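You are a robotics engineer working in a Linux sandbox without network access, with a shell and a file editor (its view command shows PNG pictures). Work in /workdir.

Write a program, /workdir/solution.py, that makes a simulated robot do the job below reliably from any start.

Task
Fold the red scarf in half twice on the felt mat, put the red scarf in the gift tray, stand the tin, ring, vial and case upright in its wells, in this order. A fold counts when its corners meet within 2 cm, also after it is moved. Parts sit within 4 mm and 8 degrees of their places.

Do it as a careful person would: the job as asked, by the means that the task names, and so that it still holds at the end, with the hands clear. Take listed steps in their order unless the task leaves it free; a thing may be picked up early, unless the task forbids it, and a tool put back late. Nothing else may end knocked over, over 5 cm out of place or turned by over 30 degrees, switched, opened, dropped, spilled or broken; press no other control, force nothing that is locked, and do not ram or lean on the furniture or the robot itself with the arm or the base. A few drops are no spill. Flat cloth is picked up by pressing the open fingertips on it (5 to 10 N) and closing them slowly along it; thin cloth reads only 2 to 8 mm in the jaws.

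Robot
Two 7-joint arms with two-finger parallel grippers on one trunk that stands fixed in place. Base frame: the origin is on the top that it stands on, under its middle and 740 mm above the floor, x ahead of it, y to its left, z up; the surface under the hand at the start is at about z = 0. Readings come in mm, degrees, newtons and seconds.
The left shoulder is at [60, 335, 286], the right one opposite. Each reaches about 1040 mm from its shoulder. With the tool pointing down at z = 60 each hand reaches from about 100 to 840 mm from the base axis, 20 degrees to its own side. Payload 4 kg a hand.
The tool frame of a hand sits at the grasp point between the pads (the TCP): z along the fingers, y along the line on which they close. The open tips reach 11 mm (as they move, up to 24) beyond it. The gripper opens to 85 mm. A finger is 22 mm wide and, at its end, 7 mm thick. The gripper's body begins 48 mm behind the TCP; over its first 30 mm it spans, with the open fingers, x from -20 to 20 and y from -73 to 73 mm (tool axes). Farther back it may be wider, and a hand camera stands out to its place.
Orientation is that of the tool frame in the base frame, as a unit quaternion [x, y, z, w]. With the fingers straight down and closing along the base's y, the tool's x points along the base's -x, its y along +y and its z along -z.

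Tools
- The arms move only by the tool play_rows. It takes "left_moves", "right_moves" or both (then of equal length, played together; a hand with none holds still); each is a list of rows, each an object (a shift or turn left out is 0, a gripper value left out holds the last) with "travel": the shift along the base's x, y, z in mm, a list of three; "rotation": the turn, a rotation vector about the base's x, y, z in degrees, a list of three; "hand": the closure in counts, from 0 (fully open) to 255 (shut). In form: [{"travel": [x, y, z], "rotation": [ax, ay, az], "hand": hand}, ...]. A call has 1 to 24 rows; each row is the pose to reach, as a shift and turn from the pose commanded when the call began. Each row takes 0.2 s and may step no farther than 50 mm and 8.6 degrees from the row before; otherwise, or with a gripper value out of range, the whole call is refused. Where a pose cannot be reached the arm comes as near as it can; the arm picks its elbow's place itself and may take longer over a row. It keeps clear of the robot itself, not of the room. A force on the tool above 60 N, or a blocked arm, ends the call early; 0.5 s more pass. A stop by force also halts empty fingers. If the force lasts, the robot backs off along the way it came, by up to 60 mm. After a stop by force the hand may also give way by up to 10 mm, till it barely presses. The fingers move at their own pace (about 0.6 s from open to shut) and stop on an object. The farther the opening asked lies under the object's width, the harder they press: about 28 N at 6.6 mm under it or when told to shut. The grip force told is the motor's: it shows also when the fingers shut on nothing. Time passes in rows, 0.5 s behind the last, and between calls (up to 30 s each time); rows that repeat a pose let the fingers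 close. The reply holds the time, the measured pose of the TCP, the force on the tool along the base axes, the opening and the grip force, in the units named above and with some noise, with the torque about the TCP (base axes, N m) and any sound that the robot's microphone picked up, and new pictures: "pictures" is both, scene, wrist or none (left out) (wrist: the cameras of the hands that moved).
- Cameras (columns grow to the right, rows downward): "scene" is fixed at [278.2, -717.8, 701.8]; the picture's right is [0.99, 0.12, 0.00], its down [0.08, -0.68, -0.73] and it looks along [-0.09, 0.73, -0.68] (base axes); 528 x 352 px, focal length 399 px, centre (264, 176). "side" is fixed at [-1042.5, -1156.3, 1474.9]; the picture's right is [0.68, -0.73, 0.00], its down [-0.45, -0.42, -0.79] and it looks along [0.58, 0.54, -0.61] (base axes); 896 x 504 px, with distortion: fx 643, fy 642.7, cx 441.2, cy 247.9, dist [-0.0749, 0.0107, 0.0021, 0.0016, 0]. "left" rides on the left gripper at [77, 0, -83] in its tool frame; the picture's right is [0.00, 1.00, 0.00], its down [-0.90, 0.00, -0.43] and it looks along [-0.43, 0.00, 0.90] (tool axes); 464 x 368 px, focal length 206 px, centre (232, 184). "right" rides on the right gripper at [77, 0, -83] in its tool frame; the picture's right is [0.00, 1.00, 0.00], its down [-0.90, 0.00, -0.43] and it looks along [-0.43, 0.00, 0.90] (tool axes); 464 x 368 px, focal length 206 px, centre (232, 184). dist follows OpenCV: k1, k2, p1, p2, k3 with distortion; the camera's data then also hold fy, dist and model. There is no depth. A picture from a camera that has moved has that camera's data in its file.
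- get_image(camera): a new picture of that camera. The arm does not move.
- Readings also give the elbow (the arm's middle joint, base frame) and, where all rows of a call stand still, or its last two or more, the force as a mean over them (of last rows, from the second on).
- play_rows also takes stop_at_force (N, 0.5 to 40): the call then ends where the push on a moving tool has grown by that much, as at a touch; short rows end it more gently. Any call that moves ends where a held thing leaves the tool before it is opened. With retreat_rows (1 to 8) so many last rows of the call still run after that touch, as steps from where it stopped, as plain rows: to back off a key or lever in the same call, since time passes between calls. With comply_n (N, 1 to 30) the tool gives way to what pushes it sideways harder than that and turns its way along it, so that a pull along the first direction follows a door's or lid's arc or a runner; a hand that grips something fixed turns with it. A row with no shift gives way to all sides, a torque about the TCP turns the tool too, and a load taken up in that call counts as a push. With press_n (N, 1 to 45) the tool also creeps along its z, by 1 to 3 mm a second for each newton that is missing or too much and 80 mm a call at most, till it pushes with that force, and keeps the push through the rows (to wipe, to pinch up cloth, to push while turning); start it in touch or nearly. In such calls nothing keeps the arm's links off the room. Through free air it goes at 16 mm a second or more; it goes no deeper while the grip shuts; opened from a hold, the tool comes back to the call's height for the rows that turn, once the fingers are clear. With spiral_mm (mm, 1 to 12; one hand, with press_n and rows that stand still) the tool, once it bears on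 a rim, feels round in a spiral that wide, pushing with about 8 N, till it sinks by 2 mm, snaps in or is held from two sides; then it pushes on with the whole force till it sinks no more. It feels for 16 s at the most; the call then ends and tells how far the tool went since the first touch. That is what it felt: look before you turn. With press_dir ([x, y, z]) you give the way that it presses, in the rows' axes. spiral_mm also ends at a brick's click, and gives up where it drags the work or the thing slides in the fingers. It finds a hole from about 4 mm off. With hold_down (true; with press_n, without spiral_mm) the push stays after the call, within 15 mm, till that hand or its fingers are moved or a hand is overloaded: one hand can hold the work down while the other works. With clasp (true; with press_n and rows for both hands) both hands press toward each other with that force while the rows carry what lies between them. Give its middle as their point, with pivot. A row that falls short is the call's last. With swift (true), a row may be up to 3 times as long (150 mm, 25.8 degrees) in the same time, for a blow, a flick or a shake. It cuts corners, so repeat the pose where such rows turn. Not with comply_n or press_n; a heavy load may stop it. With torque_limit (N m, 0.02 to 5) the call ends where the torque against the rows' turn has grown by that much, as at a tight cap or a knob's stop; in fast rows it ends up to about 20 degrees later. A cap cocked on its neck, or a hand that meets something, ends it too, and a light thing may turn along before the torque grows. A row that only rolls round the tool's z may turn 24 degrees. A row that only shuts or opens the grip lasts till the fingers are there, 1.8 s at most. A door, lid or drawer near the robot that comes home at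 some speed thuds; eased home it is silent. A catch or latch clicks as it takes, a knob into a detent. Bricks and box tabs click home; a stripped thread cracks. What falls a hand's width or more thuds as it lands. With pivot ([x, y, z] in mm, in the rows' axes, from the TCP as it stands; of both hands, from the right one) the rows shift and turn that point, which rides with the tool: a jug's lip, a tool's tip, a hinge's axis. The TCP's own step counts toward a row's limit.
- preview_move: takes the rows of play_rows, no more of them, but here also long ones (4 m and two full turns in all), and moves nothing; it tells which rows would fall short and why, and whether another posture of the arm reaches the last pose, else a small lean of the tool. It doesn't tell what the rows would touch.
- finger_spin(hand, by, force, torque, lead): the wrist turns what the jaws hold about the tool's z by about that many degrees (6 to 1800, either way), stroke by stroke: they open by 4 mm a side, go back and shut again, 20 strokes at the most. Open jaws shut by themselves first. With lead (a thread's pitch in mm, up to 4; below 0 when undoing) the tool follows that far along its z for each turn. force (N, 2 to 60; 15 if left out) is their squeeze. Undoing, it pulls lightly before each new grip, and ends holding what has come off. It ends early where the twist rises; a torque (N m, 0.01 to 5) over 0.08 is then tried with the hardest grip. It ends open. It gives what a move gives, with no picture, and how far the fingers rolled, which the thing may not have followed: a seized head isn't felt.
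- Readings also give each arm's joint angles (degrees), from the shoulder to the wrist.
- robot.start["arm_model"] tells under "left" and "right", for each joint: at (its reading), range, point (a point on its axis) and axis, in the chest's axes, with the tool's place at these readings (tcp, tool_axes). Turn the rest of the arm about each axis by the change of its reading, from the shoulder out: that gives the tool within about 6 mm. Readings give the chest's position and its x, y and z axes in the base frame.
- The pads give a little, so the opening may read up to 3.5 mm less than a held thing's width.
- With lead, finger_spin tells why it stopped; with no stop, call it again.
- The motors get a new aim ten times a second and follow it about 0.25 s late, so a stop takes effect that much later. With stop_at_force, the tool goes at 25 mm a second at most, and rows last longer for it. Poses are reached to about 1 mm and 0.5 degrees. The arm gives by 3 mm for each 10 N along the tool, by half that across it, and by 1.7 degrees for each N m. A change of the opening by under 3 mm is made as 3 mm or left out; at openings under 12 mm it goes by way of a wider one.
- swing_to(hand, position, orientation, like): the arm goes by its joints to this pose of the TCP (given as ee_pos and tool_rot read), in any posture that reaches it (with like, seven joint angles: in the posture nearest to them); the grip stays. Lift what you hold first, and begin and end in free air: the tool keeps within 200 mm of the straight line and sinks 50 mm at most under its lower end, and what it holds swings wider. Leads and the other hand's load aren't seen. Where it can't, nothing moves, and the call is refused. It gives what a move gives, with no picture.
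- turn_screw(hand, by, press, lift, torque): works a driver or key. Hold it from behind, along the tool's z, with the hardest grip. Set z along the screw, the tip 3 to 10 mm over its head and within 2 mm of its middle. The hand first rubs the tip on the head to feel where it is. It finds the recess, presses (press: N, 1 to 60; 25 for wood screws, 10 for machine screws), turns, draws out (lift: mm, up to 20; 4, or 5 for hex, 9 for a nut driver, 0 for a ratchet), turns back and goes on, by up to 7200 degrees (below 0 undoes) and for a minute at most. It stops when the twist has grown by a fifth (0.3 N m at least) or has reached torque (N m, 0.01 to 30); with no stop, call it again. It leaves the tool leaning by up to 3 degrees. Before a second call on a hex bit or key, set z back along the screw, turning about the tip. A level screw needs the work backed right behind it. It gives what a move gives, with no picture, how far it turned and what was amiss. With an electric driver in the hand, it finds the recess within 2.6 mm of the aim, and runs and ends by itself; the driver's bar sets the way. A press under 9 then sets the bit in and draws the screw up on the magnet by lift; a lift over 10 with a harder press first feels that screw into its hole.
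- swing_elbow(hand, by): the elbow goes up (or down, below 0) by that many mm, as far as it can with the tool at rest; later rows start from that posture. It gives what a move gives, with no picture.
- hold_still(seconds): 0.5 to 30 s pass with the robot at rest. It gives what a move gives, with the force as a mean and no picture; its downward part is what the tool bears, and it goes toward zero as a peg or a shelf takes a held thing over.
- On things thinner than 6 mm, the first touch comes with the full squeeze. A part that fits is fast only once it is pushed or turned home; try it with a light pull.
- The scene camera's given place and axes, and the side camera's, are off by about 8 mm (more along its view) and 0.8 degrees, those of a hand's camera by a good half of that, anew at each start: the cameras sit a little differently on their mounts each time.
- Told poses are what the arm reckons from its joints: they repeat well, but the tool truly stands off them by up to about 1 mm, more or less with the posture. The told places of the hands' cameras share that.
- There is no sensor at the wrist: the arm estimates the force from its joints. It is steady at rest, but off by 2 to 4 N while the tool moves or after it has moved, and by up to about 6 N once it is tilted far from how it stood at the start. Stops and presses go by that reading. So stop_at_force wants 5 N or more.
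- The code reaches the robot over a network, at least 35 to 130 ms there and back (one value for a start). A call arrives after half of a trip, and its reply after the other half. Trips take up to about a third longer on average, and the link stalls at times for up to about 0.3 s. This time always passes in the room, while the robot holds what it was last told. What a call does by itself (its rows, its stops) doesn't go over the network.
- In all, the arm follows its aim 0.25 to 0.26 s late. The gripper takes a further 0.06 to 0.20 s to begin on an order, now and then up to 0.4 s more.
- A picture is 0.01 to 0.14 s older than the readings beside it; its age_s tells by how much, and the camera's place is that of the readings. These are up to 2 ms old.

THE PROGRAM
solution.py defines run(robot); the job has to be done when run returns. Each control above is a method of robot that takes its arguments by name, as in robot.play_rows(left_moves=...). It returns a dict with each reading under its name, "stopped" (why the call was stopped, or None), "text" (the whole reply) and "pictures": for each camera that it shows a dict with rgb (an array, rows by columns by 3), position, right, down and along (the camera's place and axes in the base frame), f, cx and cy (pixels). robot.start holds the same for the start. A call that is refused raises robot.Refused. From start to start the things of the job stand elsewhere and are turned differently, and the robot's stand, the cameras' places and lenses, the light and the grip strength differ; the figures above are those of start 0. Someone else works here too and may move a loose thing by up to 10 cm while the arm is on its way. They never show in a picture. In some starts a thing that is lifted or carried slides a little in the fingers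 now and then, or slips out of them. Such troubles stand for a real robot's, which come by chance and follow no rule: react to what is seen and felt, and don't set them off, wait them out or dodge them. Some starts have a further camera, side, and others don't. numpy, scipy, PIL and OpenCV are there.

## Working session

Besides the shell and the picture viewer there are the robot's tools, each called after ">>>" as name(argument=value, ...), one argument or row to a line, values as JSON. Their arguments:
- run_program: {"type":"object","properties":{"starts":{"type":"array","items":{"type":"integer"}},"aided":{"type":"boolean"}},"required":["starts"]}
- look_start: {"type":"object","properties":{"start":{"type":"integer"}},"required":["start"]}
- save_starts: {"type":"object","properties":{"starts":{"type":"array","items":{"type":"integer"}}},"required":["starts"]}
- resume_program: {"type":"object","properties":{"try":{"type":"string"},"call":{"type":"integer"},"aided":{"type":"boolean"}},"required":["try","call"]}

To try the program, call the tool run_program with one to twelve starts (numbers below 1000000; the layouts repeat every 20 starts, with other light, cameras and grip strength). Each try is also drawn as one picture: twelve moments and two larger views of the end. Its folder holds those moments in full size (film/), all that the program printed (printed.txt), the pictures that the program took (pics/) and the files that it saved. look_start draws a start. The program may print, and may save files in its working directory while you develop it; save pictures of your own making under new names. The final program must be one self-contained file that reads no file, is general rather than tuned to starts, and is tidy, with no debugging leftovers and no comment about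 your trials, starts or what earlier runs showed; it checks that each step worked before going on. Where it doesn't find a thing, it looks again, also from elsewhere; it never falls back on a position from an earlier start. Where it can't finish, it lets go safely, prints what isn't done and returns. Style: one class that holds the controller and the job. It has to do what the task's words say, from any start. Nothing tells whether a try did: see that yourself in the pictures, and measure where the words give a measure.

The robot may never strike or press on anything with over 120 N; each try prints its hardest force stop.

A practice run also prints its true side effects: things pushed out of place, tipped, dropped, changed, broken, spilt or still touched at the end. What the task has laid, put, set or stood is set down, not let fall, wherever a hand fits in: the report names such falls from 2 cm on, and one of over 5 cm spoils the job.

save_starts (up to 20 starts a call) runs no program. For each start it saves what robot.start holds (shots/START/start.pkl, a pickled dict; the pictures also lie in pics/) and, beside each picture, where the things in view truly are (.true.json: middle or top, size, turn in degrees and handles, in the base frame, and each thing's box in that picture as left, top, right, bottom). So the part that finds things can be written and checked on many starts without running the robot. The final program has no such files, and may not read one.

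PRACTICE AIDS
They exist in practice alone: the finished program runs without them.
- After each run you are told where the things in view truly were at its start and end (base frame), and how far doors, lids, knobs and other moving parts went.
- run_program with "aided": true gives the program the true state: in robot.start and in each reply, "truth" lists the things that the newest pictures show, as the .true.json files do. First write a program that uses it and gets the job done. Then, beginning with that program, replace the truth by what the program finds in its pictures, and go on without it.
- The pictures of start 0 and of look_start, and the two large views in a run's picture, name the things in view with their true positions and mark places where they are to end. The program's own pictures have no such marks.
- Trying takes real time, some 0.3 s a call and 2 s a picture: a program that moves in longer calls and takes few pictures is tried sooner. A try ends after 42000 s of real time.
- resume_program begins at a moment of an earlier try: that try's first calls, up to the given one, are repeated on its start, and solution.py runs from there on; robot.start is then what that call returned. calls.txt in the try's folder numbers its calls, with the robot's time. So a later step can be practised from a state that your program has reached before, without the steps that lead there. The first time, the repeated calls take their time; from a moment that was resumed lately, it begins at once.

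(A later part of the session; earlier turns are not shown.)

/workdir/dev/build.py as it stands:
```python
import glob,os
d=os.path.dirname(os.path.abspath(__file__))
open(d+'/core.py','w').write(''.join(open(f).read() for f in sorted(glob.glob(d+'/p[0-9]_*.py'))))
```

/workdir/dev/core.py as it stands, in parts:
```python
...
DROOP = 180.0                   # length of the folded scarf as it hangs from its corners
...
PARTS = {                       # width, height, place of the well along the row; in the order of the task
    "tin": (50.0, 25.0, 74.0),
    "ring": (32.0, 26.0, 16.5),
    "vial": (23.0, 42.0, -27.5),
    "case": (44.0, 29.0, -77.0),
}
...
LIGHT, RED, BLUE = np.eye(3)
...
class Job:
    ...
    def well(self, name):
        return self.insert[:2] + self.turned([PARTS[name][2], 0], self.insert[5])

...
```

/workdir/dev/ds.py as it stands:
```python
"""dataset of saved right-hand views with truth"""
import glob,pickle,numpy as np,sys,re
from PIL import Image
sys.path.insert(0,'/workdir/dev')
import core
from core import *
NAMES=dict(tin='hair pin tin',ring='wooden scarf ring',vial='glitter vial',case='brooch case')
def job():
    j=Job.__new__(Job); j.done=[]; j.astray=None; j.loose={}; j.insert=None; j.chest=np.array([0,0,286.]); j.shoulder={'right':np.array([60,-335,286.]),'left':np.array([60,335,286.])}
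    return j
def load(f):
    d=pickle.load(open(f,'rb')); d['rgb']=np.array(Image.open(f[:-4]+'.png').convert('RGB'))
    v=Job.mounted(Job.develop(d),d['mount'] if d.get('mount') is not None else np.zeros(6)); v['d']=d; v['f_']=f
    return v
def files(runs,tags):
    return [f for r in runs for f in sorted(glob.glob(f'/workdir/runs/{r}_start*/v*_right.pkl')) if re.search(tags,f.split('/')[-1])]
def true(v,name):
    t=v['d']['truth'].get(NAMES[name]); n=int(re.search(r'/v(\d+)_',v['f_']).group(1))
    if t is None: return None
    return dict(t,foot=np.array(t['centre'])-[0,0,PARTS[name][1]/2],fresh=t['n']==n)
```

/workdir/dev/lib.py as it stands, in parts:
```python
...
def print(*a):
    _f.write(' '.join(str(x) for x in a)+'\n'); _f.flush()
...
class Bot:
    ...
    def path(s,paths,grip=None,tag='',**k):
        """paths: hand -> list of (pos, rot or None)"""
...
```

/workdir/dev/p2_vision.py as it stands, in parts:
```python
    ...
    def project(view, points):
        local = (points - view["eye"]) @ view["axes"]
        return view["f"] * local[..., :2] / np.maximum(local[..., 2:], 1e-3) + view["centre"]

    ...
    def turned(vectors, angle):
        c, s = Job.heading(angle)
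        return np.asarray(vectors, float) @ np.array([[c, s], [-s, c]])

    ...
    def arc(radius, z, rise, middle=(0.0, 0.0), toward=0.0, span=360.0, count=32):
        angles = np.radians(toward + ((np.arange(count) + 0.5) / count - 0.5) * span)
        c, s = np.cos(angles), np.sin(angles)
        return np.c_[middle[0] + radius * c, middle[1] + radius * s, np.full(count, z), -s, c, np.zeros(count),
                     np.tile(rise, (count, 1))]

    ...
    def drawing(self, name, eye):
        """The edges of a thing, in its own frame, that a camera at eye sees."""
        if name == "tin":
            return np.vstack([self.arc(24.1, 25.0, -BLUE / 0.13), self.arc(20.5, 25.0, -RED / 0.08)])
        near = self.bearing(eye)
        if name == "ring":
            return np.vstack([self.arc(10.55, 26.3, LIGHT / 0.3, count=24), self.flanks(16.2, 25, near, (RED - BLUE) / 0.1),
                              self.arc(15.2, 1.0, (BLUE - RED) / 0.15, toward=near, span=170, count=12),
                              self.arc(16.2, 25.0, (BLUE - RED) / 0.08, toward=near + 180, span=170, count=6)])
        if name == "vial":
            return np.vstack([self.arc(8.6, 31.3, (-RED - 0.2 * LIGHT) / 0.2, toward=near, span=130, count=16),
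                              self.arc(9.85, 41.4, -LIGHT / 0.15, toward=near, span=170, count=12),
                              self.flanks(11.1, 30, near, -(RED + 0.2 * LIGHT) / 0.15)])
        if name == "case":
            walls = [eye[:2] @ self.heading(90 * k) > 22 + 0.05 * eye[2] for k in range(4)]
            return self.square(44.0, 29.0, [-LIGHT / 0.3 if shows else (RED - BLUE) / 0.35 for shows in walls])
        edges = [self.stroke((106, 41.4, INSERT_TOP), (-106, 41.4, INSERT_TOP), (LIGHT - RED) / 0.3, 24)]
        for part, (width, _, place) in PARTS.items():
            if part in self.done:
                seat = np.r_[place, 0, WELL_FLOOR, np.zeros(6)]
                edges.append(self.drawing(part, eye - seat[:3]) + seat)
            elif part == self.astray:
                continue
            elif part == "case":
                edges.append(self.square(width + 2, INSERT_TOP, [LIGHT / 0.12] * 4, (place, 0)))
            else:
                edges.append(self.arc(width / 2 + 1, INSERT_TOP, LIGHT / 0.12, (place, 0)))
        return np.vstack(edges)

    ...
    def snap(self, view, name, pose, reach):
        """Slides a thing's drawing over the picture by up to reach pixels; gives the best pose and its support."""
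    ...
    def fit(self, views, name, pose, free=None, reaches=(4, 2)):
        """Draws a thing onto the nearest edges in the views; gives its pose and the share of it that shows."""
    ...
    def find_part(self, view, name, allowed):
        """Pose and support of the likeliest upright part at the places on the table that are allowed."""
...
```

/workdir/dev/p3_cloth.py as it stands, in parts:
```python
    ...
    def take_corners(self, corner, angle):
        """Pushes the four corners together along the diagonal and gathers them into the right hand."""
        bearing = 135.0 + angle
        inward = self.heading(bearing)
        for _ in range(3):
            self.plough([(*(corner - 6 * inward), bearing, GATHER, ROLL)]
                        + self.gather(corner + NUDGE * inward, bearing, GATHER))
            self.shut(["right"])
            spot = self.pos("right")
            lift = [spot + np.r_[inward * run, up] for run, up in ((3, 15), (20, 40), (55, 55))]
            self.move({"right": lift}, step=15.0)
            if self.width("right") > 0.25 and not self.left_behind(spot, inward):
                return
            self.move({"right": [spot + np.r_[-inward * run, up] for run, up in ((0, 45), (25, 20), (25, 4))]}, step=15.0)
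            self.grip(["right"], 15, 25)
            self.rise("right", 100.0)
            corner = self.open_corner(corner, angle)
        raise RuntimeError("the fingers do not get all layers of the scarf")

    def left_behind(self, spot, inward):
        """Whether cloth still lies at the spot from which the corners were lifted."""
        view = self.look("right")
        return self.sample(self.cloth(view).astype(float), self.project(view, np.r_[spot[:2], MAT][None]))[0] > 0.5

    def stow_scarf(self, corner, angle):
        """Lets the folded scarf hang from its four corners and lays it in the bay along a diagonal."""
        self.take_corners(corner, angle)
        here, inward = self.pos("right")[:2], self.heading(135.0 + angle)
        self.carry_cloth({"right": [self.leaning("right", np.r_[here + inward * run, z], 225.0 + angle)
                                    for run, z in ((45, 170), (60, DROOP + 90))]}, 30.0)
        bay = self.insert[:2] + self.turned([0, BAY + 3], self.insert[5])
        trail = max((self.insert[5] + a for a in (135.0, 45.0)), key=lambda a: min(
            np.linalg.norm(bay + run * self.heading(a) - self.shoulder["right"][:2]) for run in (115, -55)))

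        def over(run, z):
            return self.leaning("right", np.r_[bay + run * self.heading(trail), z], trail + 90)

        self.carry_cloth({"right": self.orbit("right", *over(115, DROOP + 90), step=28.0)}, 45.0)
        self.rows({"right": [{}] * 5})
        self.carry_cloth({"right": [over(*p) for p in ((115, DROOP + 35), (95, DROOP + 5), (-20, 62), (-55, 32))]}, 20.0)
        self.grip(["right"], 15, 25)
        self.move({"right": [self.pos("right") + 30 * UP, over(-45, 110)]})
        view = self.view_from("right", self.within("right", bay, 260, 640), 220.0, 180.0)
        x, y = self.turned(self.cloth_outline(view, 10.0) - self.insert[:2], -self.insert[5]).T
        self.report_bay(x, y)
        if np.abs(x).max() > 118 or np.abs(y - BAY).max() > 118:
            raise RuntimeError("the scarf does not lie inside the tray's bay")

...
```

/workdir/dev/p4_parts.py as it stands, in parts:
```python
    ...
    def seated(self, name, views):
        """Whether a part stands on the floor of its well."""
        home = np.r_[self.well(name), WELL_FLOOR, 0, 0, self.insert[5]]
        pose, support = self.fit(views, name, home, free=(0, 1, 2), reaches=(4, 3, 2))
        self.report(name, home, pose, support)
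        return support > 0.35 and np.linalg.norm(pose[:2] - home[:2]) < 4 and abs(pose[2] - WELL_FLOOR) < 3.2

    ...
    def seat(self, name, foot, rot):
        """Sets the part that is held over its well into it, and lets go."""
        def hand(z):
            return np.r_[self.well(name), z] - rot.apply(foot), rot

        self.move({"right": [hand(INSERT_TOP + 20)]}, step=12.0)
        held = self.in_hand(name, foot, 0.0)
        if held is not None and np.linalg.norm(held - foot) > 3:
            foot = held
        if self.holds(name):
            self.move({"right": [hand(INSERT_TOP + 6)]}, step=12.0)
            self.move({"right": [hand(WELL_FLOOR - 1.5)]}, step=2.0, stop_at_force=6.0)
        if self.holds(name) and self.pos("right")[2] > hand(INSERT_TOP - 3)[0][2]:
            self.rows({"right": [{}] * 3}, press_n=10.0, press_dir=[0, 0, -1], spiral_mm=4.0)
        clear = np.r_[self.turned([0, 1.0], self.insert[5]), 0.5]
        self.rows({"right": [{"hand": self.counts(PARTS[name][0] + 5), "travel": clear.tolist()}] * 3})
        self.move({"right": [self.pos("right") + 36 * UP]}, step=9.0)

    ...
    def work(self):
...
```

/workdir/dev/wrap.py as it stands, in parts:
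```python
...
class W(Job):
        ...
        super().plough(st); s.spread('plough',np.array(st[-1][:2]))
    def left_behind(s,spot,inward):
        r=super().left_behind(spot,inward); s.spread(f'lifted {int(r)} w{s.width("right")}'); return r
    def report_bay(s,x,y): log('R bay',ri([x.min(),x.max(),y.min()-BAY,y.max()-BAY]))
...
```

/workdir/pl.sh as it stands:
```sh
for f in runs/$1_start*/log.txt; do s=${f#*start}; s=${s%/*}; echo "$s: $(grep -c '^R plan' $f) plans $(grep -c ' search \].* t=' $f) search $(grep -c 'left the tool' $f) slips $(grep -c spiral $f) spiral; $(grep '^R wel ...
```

View /tmp/a.png

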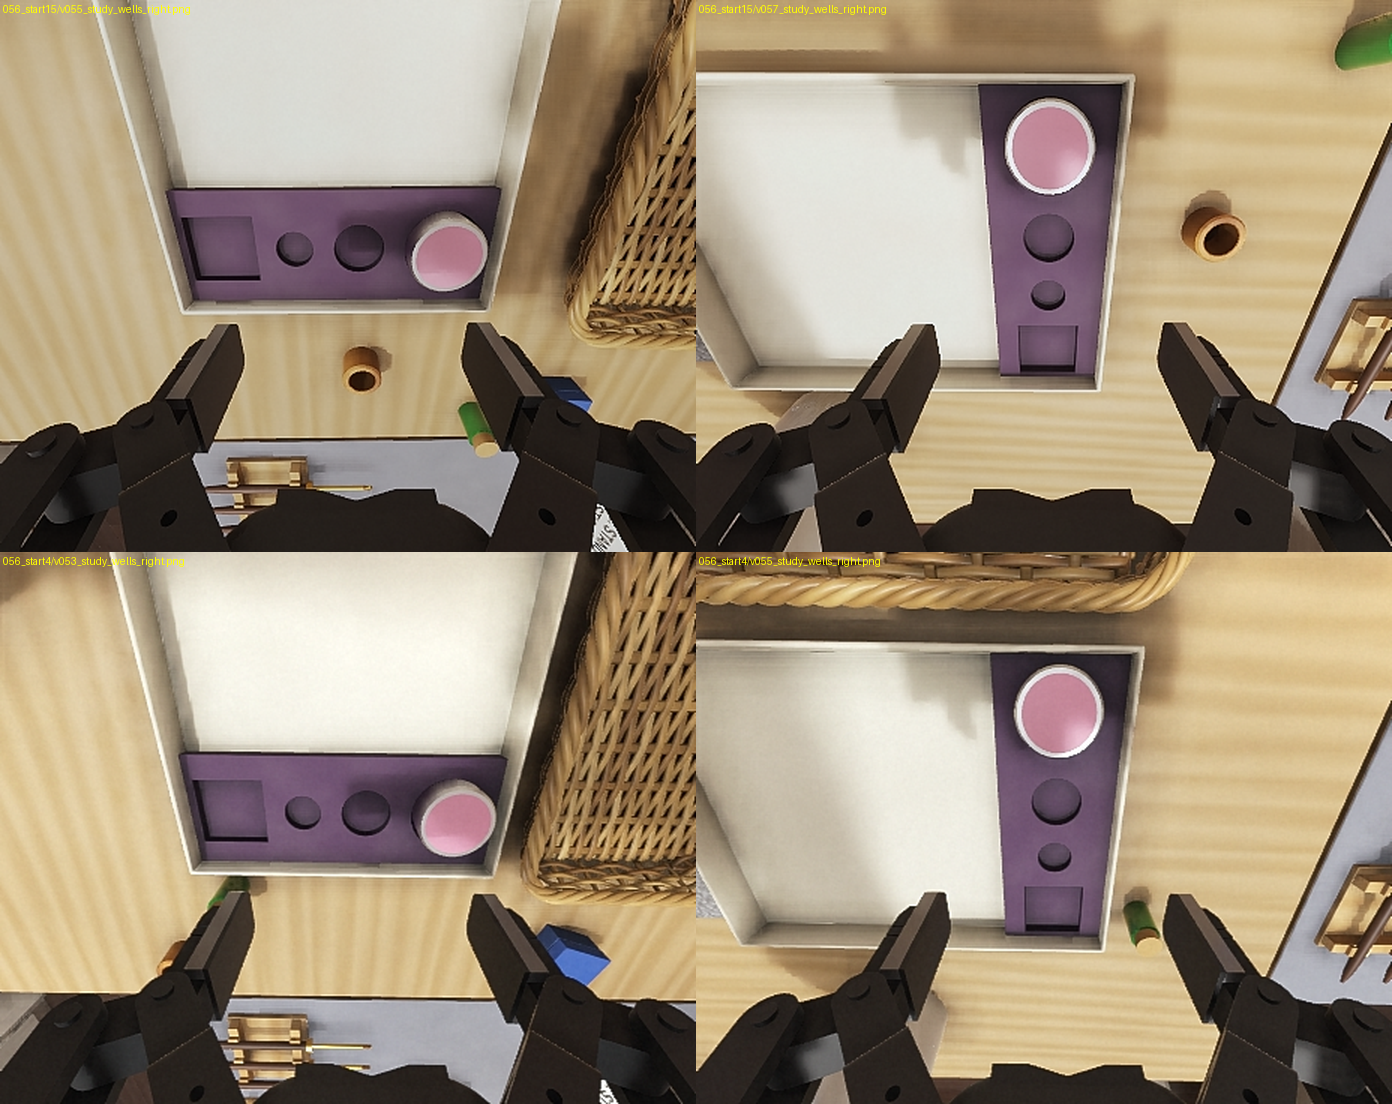

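```bash
cd /workdir && for s in 11 10 4; do echo == $s; grep -E '^\[[0-9]+ (seat|in_hand|carry) ' runs/056_start$s/log.txt | head -10 | sed -e 's/ q\[[^]]*\]//' | cut -c1-220; done; cat runs/056_start11/*.json 2>/dev/null | head -5; ls runs/056_start11 | head -5; cat start0/pics/000_scene.true.json 2>/dev/null | head -50; ls shots | head -3
```

```text
== 11
[43 in_hand ] r1 t=83.4 r[389.7,-616.8,73.9] F[2,1,-1] w49.7 g32 tin[390,-616,56]y-72t0
[44 carry ] r5 t=86.7 r[366.7,-485.4,74.4] F[1,1,1] w49.7 g33 tin[367,-485,57]y-162t1
[45 seat ] r1 t=87.5 r[366.4,-485.6,65.5] F[1,0,0] w49.7 g33 tin[367,-485,48]y-162t0
[46 in_hand ] r1 t=88.2 r[366.6,-485.9,65.5] F[1,0,0] w49.7 g33
[47 seat ] r2 t=89.4 r[366.7,-485.1,52.2] F[0,1,1] w49.7 g32 tin[367,-485,35]y-162t0
[48 seat ] r4 t=91.5 r[367.1,-485.4,38.4] F[0,0,4] w49.7 g32 tin[368,-485,21]y-162t0
[49 seat ] r2 t=92.6 r[366.7,-484.2,37.0] F[0,0,1] w55.7 g0 tin[368,-487,21]y-163t0 tray[293,-380,15]y-90t0
[50 seat ] r2 t=94.0 r[366.2,-484.6,73.7] F[1,-1,1] w55.7 g0
[65 in_hand ] r2 t=116.5 r[167.4,-580.6,77.3] F[1,1,-1] w31.9 g36
[66 carry ] r6 t=119.9 r[310.5,-489.1,76.7] F[1,1,0] w31.9 g36 ring[310,-489,57]y4t0
== 10
[43 in_hand ] r1 t=90.2 r[593.2,-301.8,73.5] F[-1,1,-2] w49.9 g32 tin[593,-300,55]y20t0
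[44 carry ] r5 t=93.9 r[366.9,-185.5,74.8] F[1,2,-1] w49.9 g32 tin[367,-185,57]y-70t0
[45 seat ] r1 t=94.7 r[366.4,-185.2,66.6] F[-1,1,-1] w49.9 g32 tin[366,-185,49]y-70t0
[46 in_hand ] r2 t=95.4 r[366.6,-185.0,66.9] F[0,1,-1] w49.9 g32 tin[367,-185,49]y-70t0
[47 seat ] r2 t=96.6 r[365.7,-185.9,53.0] F[0,0,-2] w49.9 g33 tin[366,-185,35]y-70t0
[48 seat ] r3 t=99.1 r[367.5,-185.0,38.9] F[0,2,-1] w49.9 g32 tin[368,-184,21]y-70t0 stopped in row 8 (right hand): the force on the tool changed by as much as was asked; the commanded pose now lies on the row's line, as
[49 seat ] r1 t=100.3 r[367.4,-184.2,38.8] F[1,2,-1] w55.5 g0 tin[368,-186,21]y-70t0 tray[293,-79,15]y-90t0
[50 seat ] r2 t=101.6 r[367.2,-184.1,75.2] F[1,1,-2] w55.5 g0
[71 in_hand ] r2 t=133.7 r[355.7,-287.3,77.1] F[0,1,0] w31.6 g32 ring[356,-286,58]y100t0
[72 carry ] r6 t=137.1 r[308.4,-187.2,76.9] F[-2,0,-1] w31.3 g32 ring[309,-187,58]y10t0
== 4
[43 in_hand ] r1 t=88.5 r[565.3,-609.9,73.7] F[0,0,-1] w50.0 g26 tin[565,-609,56]y148t0
[44 carry ] r4 t=91.7 r[365.9,-484.5,74.2] F[-1,0,0] w50.0 g27 tin[366,-484,57]y88t0
[45 seat ] r1 t=92.6 r[366.5,-483.9,66.7] F[-2,0,0] w50.0 g26 tin[367,-483,49]y87t0
[46 in_hand ] r1 t=93.4 r[366.5,-484.0,66.9] F[-2,0,0] w50.0 g26 tin[367,-484,49]y87t0
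[47 seat ] r2 t=94.7 r[365.7,-484.0,51.4] F[-1,0,1] w50.0 g26 tin[366,-484,34]y88t0
[48 seat ] r3 t=97.1 r[366.9,-484.8,38.3] F[-1,1,4] w50.0 g26 tin[367,-485,21]y87t0
[49 seat ] r2 t=98.3 r[366.3,-483.8,37.1] F[-1,0,1] w55.5 g0 tin[367,-487,21]y87t0 tray[293,-380,15]y-90t0
[50 seat ] r1 t=99.7 r[366.3,-484.1,73.5] F[-2,0,0] w55.5 g0 tin[367,-486,21]y87t0
calls.txt
film
film.png
log.txt
pics
0
1
10
```

```bash
cd /workdir && python3 - <<'E'
import re
p='dev/p2_vision.py'; s=open(p).read()
s=s.replace("self.arc(24.1, 25.0, -BLUE / 0.13)","self.arc(24.1, 25.0, -BLUE / 0.13 - LIGHT / 0.3)")
open(p,'w').write(s)
E
python3 dev/build.py; cat dev/ev2.py | head -40
cat > dev/ev3.py <<'E'
from ds import *
import collections
out=collections.defaultdict(list)
for st in sorted(glob.glob('/workdir/runs/056_start*')):
    fs=sorted(glob.glob(st+'/v*study_wells_right.pkl'))
    for a,b in zip(fs[::2],fs[1::2]):
        V=[load(a),load(b)]; j=job(); d=V[0]['d']; j.done=d['done']; j.astray=d['astray']; j.insert=d['insert']
        j.insert,sup=j.fit(V,'insert',j.snap(V[0],'insert',j.insert,12)[0])
        iz,_=j.fit(V,'insert',j.insert,free=(0,1,2,5),reaches=(2,2))
        for n in PARTS:
            if n in j.done+[j.astray]:
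                home=np.r_[j.well(n),8,0,0,j.insert[5]]
                p,s=j.fit(V,n,home,free=(0,1,2),reaches=(4,3,2))
                q,s2=j.fit(V,n,p,free=(0,1,2,3,4),reaches=(3,2))
                out[n].append([sup,iz[2],p[2]-8,p[2]-8-iz[2],s,np.hypot(*q[3:5]),s2])
for n,v in out.items():
    v=np.array(v); print(n,len(v),'sup iz z z-iz s tilt s2'); print(np.round(np.percentile(v,[0,10,50,90,100],axis=0),2))
E
cd dev && python3 ev3.py
```

```text
import pickle,numpy as np
R=pickle.load(open('/tmp/R.pkl','rb'))
for name in('tin','ring','vial','case'):
    print('##',name); A=[r for r in R if r[0]==name]; T={}
    for r in A:
        if r[2]: T.setdefault(r[1],[]).append(r)
    T=[max(v,key=lambda r:r[4]*(r[5]<9)) for v in T.values()]; print(' missed',[r[1] for r in T if r[5]>=9][:6]); T=[r for r in T if r[5]<9]
    for lo,hi in((0,190),(190,300),(300,900)):
        a=np.array([r[4:7] for r in T if lo<r[3]<=hi]); F=sorted([r for r in A if r[5]>=9 and lo<r[3]<=hi and r[6]<0.1],key=lambda r:-r[4])
        print(' ',lo,len(a),'sup',np.round(np.percentile(a[:,0],[0,3,10,50]),2),'err',np.round(np.percentile(a[:,1],[50,90,100]),1),'rough',np.round(np.percentile(a[:,2],[50,95,100]),2),'false',[(r[1][:3]+r[1][9:r[1].index('/')+5],round(r[4],2),round(r[7]),round(r[8])) for r in F[:3]])
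tin 36 sup iz z z-iz s tilt s2
[[ 0.86 -0.76  0.21 -0.43  0.97  0.11  0.97]
 [ 0.9  -0.51  0.42 -0.33  0.98  0.19  0.98]
 [ 0.94  0.58  0.77  0.14  0.98  0.46  0.98]
 [ 0.96  1.14  1.28  1.37  0.99  1.06  0.99]
 [ 0.99  1.42  1.44  1.65  0.99  1.33  0.99]]
ring 26 sup iz z z-iz s tilt s2
[[ 0.86 -0.5  -0.22 -0.82  0.87  2.03  0.87]
 [ 0.9  -0.15  0.07 -0.62  0.89  2.33  0.88]
 [ 0.93  0.75  0.99  0.04  0.94  3.69  0.94]
 [ 0.95  1.17  2.06  1.42  0.99  5.17  0.98]
 [ 0.97  1.42  2.9   1.66  1.    5.63  0.99]]
vial 18 sup iz z z-iz s tilt s2
[[ 0.86 -0.16 -0.66 -1.39  0.93  0.41  0.93]
 [ 0.89  0.23 -0.43 -1.15  0.94  0.7   0.93]
 [ 0.92  0.85  0.57 -0.33  0.97  1.44  0.97]
 [ 0.94  1.17  1.36  0.94  0.98  2.38  0.98]
 [ 0.95  1.42  1.87  1.12  0.99  2.63  0.99]]
case 8 sup iz z z-iz s tilt s2
[[ 0.9  -0.16 -0.51 -1.44  0.89  2.13  0.93]
 [ 0.91  0.29 -0.34 -1.16  0.9   2.98  0.94]
 [ 0.93  0.84  0.66 -0.08  0.94  3.59  0.96]
 [ 0.95  1.25  1.16  0.57  0.96  4.83  0.99]
 [ 0.95  1.42  1.45  0.95  0.96  5.49  1.  ]]
```

```bash
cd /workdir && cat dev/ev.py; cat > dev/ev4.py <<'E'
from ds import *
from multiprocessing import Pool
def one(f):
    v=load(f); j=job(); d=v['d']; out=[]
    if d.get('insert') is None: return out
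    j.insert=d['insert']; j.done=d.get('done',[])
    for n in sys.argv[2].split(','):
        t=true(v,n)
        if t is None or n in j.done: continue
        p,s=j.find_part(v,n,lambda p:True)
        px=j.project(v,np.array(t['centre'],float)); vis=t['fresh'] and 20<px[0]<444 and 20<px[1]<230 and t['foot'][2]<3
        err=np.linalg.norm(p[:2]-t['foot'][:2]) if p is not None else 999
        out.append((n,f,vis,v['eye'][2],s,err))
    return out
if __name__=='__main__':
    F=files(sys.argv[1].split(','),'approach|search')
    R=sum(Pool(8).map(one,F),[])
    for n in sys.argv[2].split(','):
        for lo,hi in((0,190),(190,300),(300,900)):
            A=[r for r in R if r[0]==n and lo<r[3]<=hi]; T=np.array([r[4:] for r in A if r[2] and r[5]<9])
            print(n,lo,len(T),'sup',np.round(np.percentile(T[:,0],[0,10,50]),2),'err',np.round(np.percentile(T[:,1],[50,90,100]),1),'missed',sum(r[2] and r[5]>=9 for r in A),'false',np.round(sorted([r[4] for r in A if r[5]>=9])[-3:],2))
E
cd dev; nproc; python3 ev4.py 056,039,027 tin
```

```text
import sys; sys.path.insert(0,'/workdir/dev')
from ds import *
from multiprocessing import Pool
import time
for n in PARTS: core.SURE[n]=0
def rough(j,v,name,q):
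    e=j.arc(0.7*PARTS[name][0]+10,0,LIGHT,count=48); px,n=j.imaged(v,e,np.r_[q[:3],0,0,0])
    a=np.abs(j.contrast(v,e,px,n)); b=np.abs(j.contrast(v,e,px,n[:,::-1]*[1,-1])); return np.median(np.hypot(a,b))
def one(f):
    j=job(); v=load(f); j.insert=v['d']['insert']; out=[]
    fit=j.fit
    for name in PARTS:
        t=true(v,name)
        if not t or j.insert is None: continue
        got=[]
        def spy(*a,**k):
            r=fit(*a,**k); got.append(r); return r
        j.fit=spy; t0=time.time(); j.find_part(v,name)
        p=Job.project(v,np.array(t['centre'])); vis=t['fresh'] and t['foot'][2]<2 and 10<p[0]<454 and 10<p[1]<205
        for q,s in got: out.append((name,f[14:-10],vis,np.linalg.norm(v['eye']-q[:3]),s,np.linalg.norm(q[:2]-t['foot'][:2]),rough(j,v,name,q),q[0],q[1],t['fresh']))
        if not got: out.append((name,f[14:-10],vis,300,0,999,0,0,0,0))
    return out
R=sum(Pool(2).map(one,files(sys.argv[1:],'search|approach')),[]); pickle.dump(R,open('/tmp/R.pkl','wb'))
2
tin 0 44 sup [0.7  0.88 1.  ] err [0.8 1.4 2. ] missed 0 false []
tin 190 27 sup [1. 1. 1.] err [1.  1.4 1.8] missed 0 false []
tin 300 28 sup [0.41 0.57 0.92] err [1.2 2.5 3.6] missed 0 false [0.36 0.41 0.42]
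```

```bash
cd /workdir && sed -i 's/return support > 0.35 and np.linalg.norm(pose\[:2\] - home\[:2\]) < 4 and abs(pose\[2\] - WELL_FLOOR) < 3.2/return support > 0.6 and np.linalg.norm(pose[:2] - home[:2]) < 3.5 and pose[2] < WELL_FLOOR + 3.6/' dev/p4_parts.py && sh pl.sh 056; grep -n -E 'left the tool' runs/0{27,39,56}_start*/log.txt | grep -v -E 'fold|stow|pinch|take_corn|squeeze|shut|plough' | sed -e 's/ q\[[^]]*\]//' | cut -c1-330
```

```text
10: 4 plans 10 search 0 slips 0 spiral; [292.5,-185.2,-0.1] [294.6,-188.1,-0.5] tin+[1,1,0]t0 ring+[1,0,0]t0 vial+[0,1,0]t0 case+[2,1,0]t0 
11: 4 plans 3 search 0 slips 0 spiral; [292.6,-485.4,-0.1] [293.9,-488.9,0.5] tin+[1,0,0]t0 ring+[0,-1,0]t0 vial+[0,-1,0]t0 case+[-1,0,0]t0 
12: 4 plans 5 search 0 slips 0 spiral; [241.9,-535.0,-0.1] [241.8,-537.4,0.1] tin+[-1,0,0]t0 ring+[0,0,0]t0 vial+[0,-1,0]t0 case+[-1,0,0]t0 
14: 6 plans 8 search 0 slips 0 spiral; [292.4,-484.1,-0.1] [293.3,-483.7,-0.1] tin+[1,0,0]t0 ring+[0,0,0]t0 vial+[0,1,0]t0 case+[0,0,0]t0 
15: 1 plans 18 search 0 slips 0 spiral; [240.7,-534.6,0.1] [240.0,-536.4,-0.3] tin-[-2,-1,0]t0 R FAIL RuntimeError: the tin is not in sight
3: 5 plans 10 search 0 slips 0 spiral; [291.5,-184.2,0.1] [290.9,-184.2,-0.0] tin+[-1,0,0]t0 ring+[0,0,0]t0 vial+[0,0,0]t0 case+[0,-1,0]t0 
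4: 1 plans 16 search 0 slips 0 spiral; [292.4,-484.3,-0.0] [292.4,-486.5,-0.3] tin-[0,1,0]t0 R FAIL RuntimeError: the tin is not in sight
5: 4 plans 8 search 0 slips 0 spiral; [291.9,-184.8,0.1] [292.6,-185.7,0.3] tin+[0,0,0]t0 ring+[0,0,0]t0 vial+[-2,0,0]t0 case+[0,0,0]t0 
6: 4 plans 8 search 0 slips 0 spiral; [292.3,-584.8,-0.1] [292.0,-586.8,-0.1] tin+[0,1,0]t0 ring+[0,1,0]t0 vial+[0,1,0]t0 case+[0,0,0]t0 
9: 5 plans 8 search 1 slips 0 spiral; [243.1,-634.4,0.1] [243.8,-633.9,0.2] tin+[1,0,0]t0 ring+[2,0,0]t0 vial+[0,0,0]t0 case+[1,2,0]t0 
runs/027_start0/log.txt:142:[121 seat ] r1 t=238.3 r[314.6,-184.3,81.2] F[2,0,-1] w24.8 g0 ring[308,-185,21]y-14t0 stopped in row 1 (right hand): the held thing left the tool; the commanded pose is now the measured one
runs/027_start4/log.txt:105:[91 seat ] r6 t=195.4 r[413.7,-513.6,81.0] F[0,0,0] w40.8 g0 S[[372,-252,6],[307,-322,4],[364,-258,4],[369,-258,7]] top47 op0.2 tin[445,-559,13]y147t0 tray[287,-376,15]y-91t0 stopped in row 7 (right hand): the held thing left the tool; the commanded pose is now the measured one
runs/027_start738/log.txt:44:[40 pick ] r1 t=85.4 r[373.4,-303.5,80.7] F[1,0,-1] w42.8 g0 tin[371,-305,13]y-100t0 stopped in row 3 (right hand): the held thing left the tool; the commanded pose is now the measured one
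runs/027_start9/log.txt:165:[139 pick ] r1 t=271.3 r[465.9,-744.7,80.4] F[2,-2,1] w37.2 g0 case[465,-746,15]y-92t0 stopped in row 3 (right hand): the held thing left the tool; the commanded pose is now the measured one
runs/056_start9/log.txt:144:[114 pick ] r3 t=203.2 r[465.0,-745.5,75.0] F[3,0,1] w34.4 g0 stopped in row 4 (right hand): the held thing left the tool; the commanded pose is now the measured one
```

```bash
cd /workdir && python3 - <<'E'
p='dev/p3_cloth.py'; s=open(p).read()
s=s.replace("for run in (115, -55)))","for run in (124, -46)))")
s=s.replace("*over(115, DROOP + 90), step=28.0)","*over(124, DROOP + 90), step=28.0)")
s=s.replace("((115, DROOP + 35), (95, DROOP + 5), (-20, 62), (-55, 32))","((124, DROOP + 35), (104, DROOP + 5), (-11, 62), (-46, 32))")
s=s.replace("over(-45, 110)","over(-36, 110)")
s=s.replace("self.left_behind(spot, inward)","self.left_behind(spot)").replace("def left_behind(self, spot, inward)","def left_behind(self, spot)")
open(p,'w').write(s)
p='dev/wrap.py'; s=open(p).read()
s=s.replace("def left_behind(s,spot,inward):\n        r=super().left_behind(spot,inward)","def left_behind(s,spot):\n        r=super().left_behind(spot)")
open(p,'w').write(s)
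p='dev/p4_parts.py'; s=open(p).read()
s=s.replace("clear = np.r_[self.turned([0, 1.0], self.insert[5]), 0.5]","clear = np.r_[self.turned([0, max(0.0, PARTS[name][0] - 32) / 9], self.insert[5]), 0.5]     # of the tray's wall")
open(p,'w').write(s)
E
python3 dev/build.py; cat > solution.py <<'E'
import sys; sys.path.insert(0,'/workdir/dev')
from wrap import *
def run(robot):
    W(robot).work()
E
cat cl.sh
```

```text
python3 lg.py $1 '^R (var|ridge|pinch|lay1|flip|lifted|bay|tray|FAIL)' | sed 's/ op 0.*//; s/^R //; s/^lay1 .* d /lay1 /; s/RuntimeError: //; s/ g \[.*//' | awk '/^==/{printf "\n%s",$2; next} /^(var|pinch|lay1)/{$1=""; printf "%s;",$0; next} /^ridge/{printf " %s%s",substr($2,1,1),$3; next} /^bay/{printf " %s",$0; next} {printf "\n   %s",$0}'; echo
```

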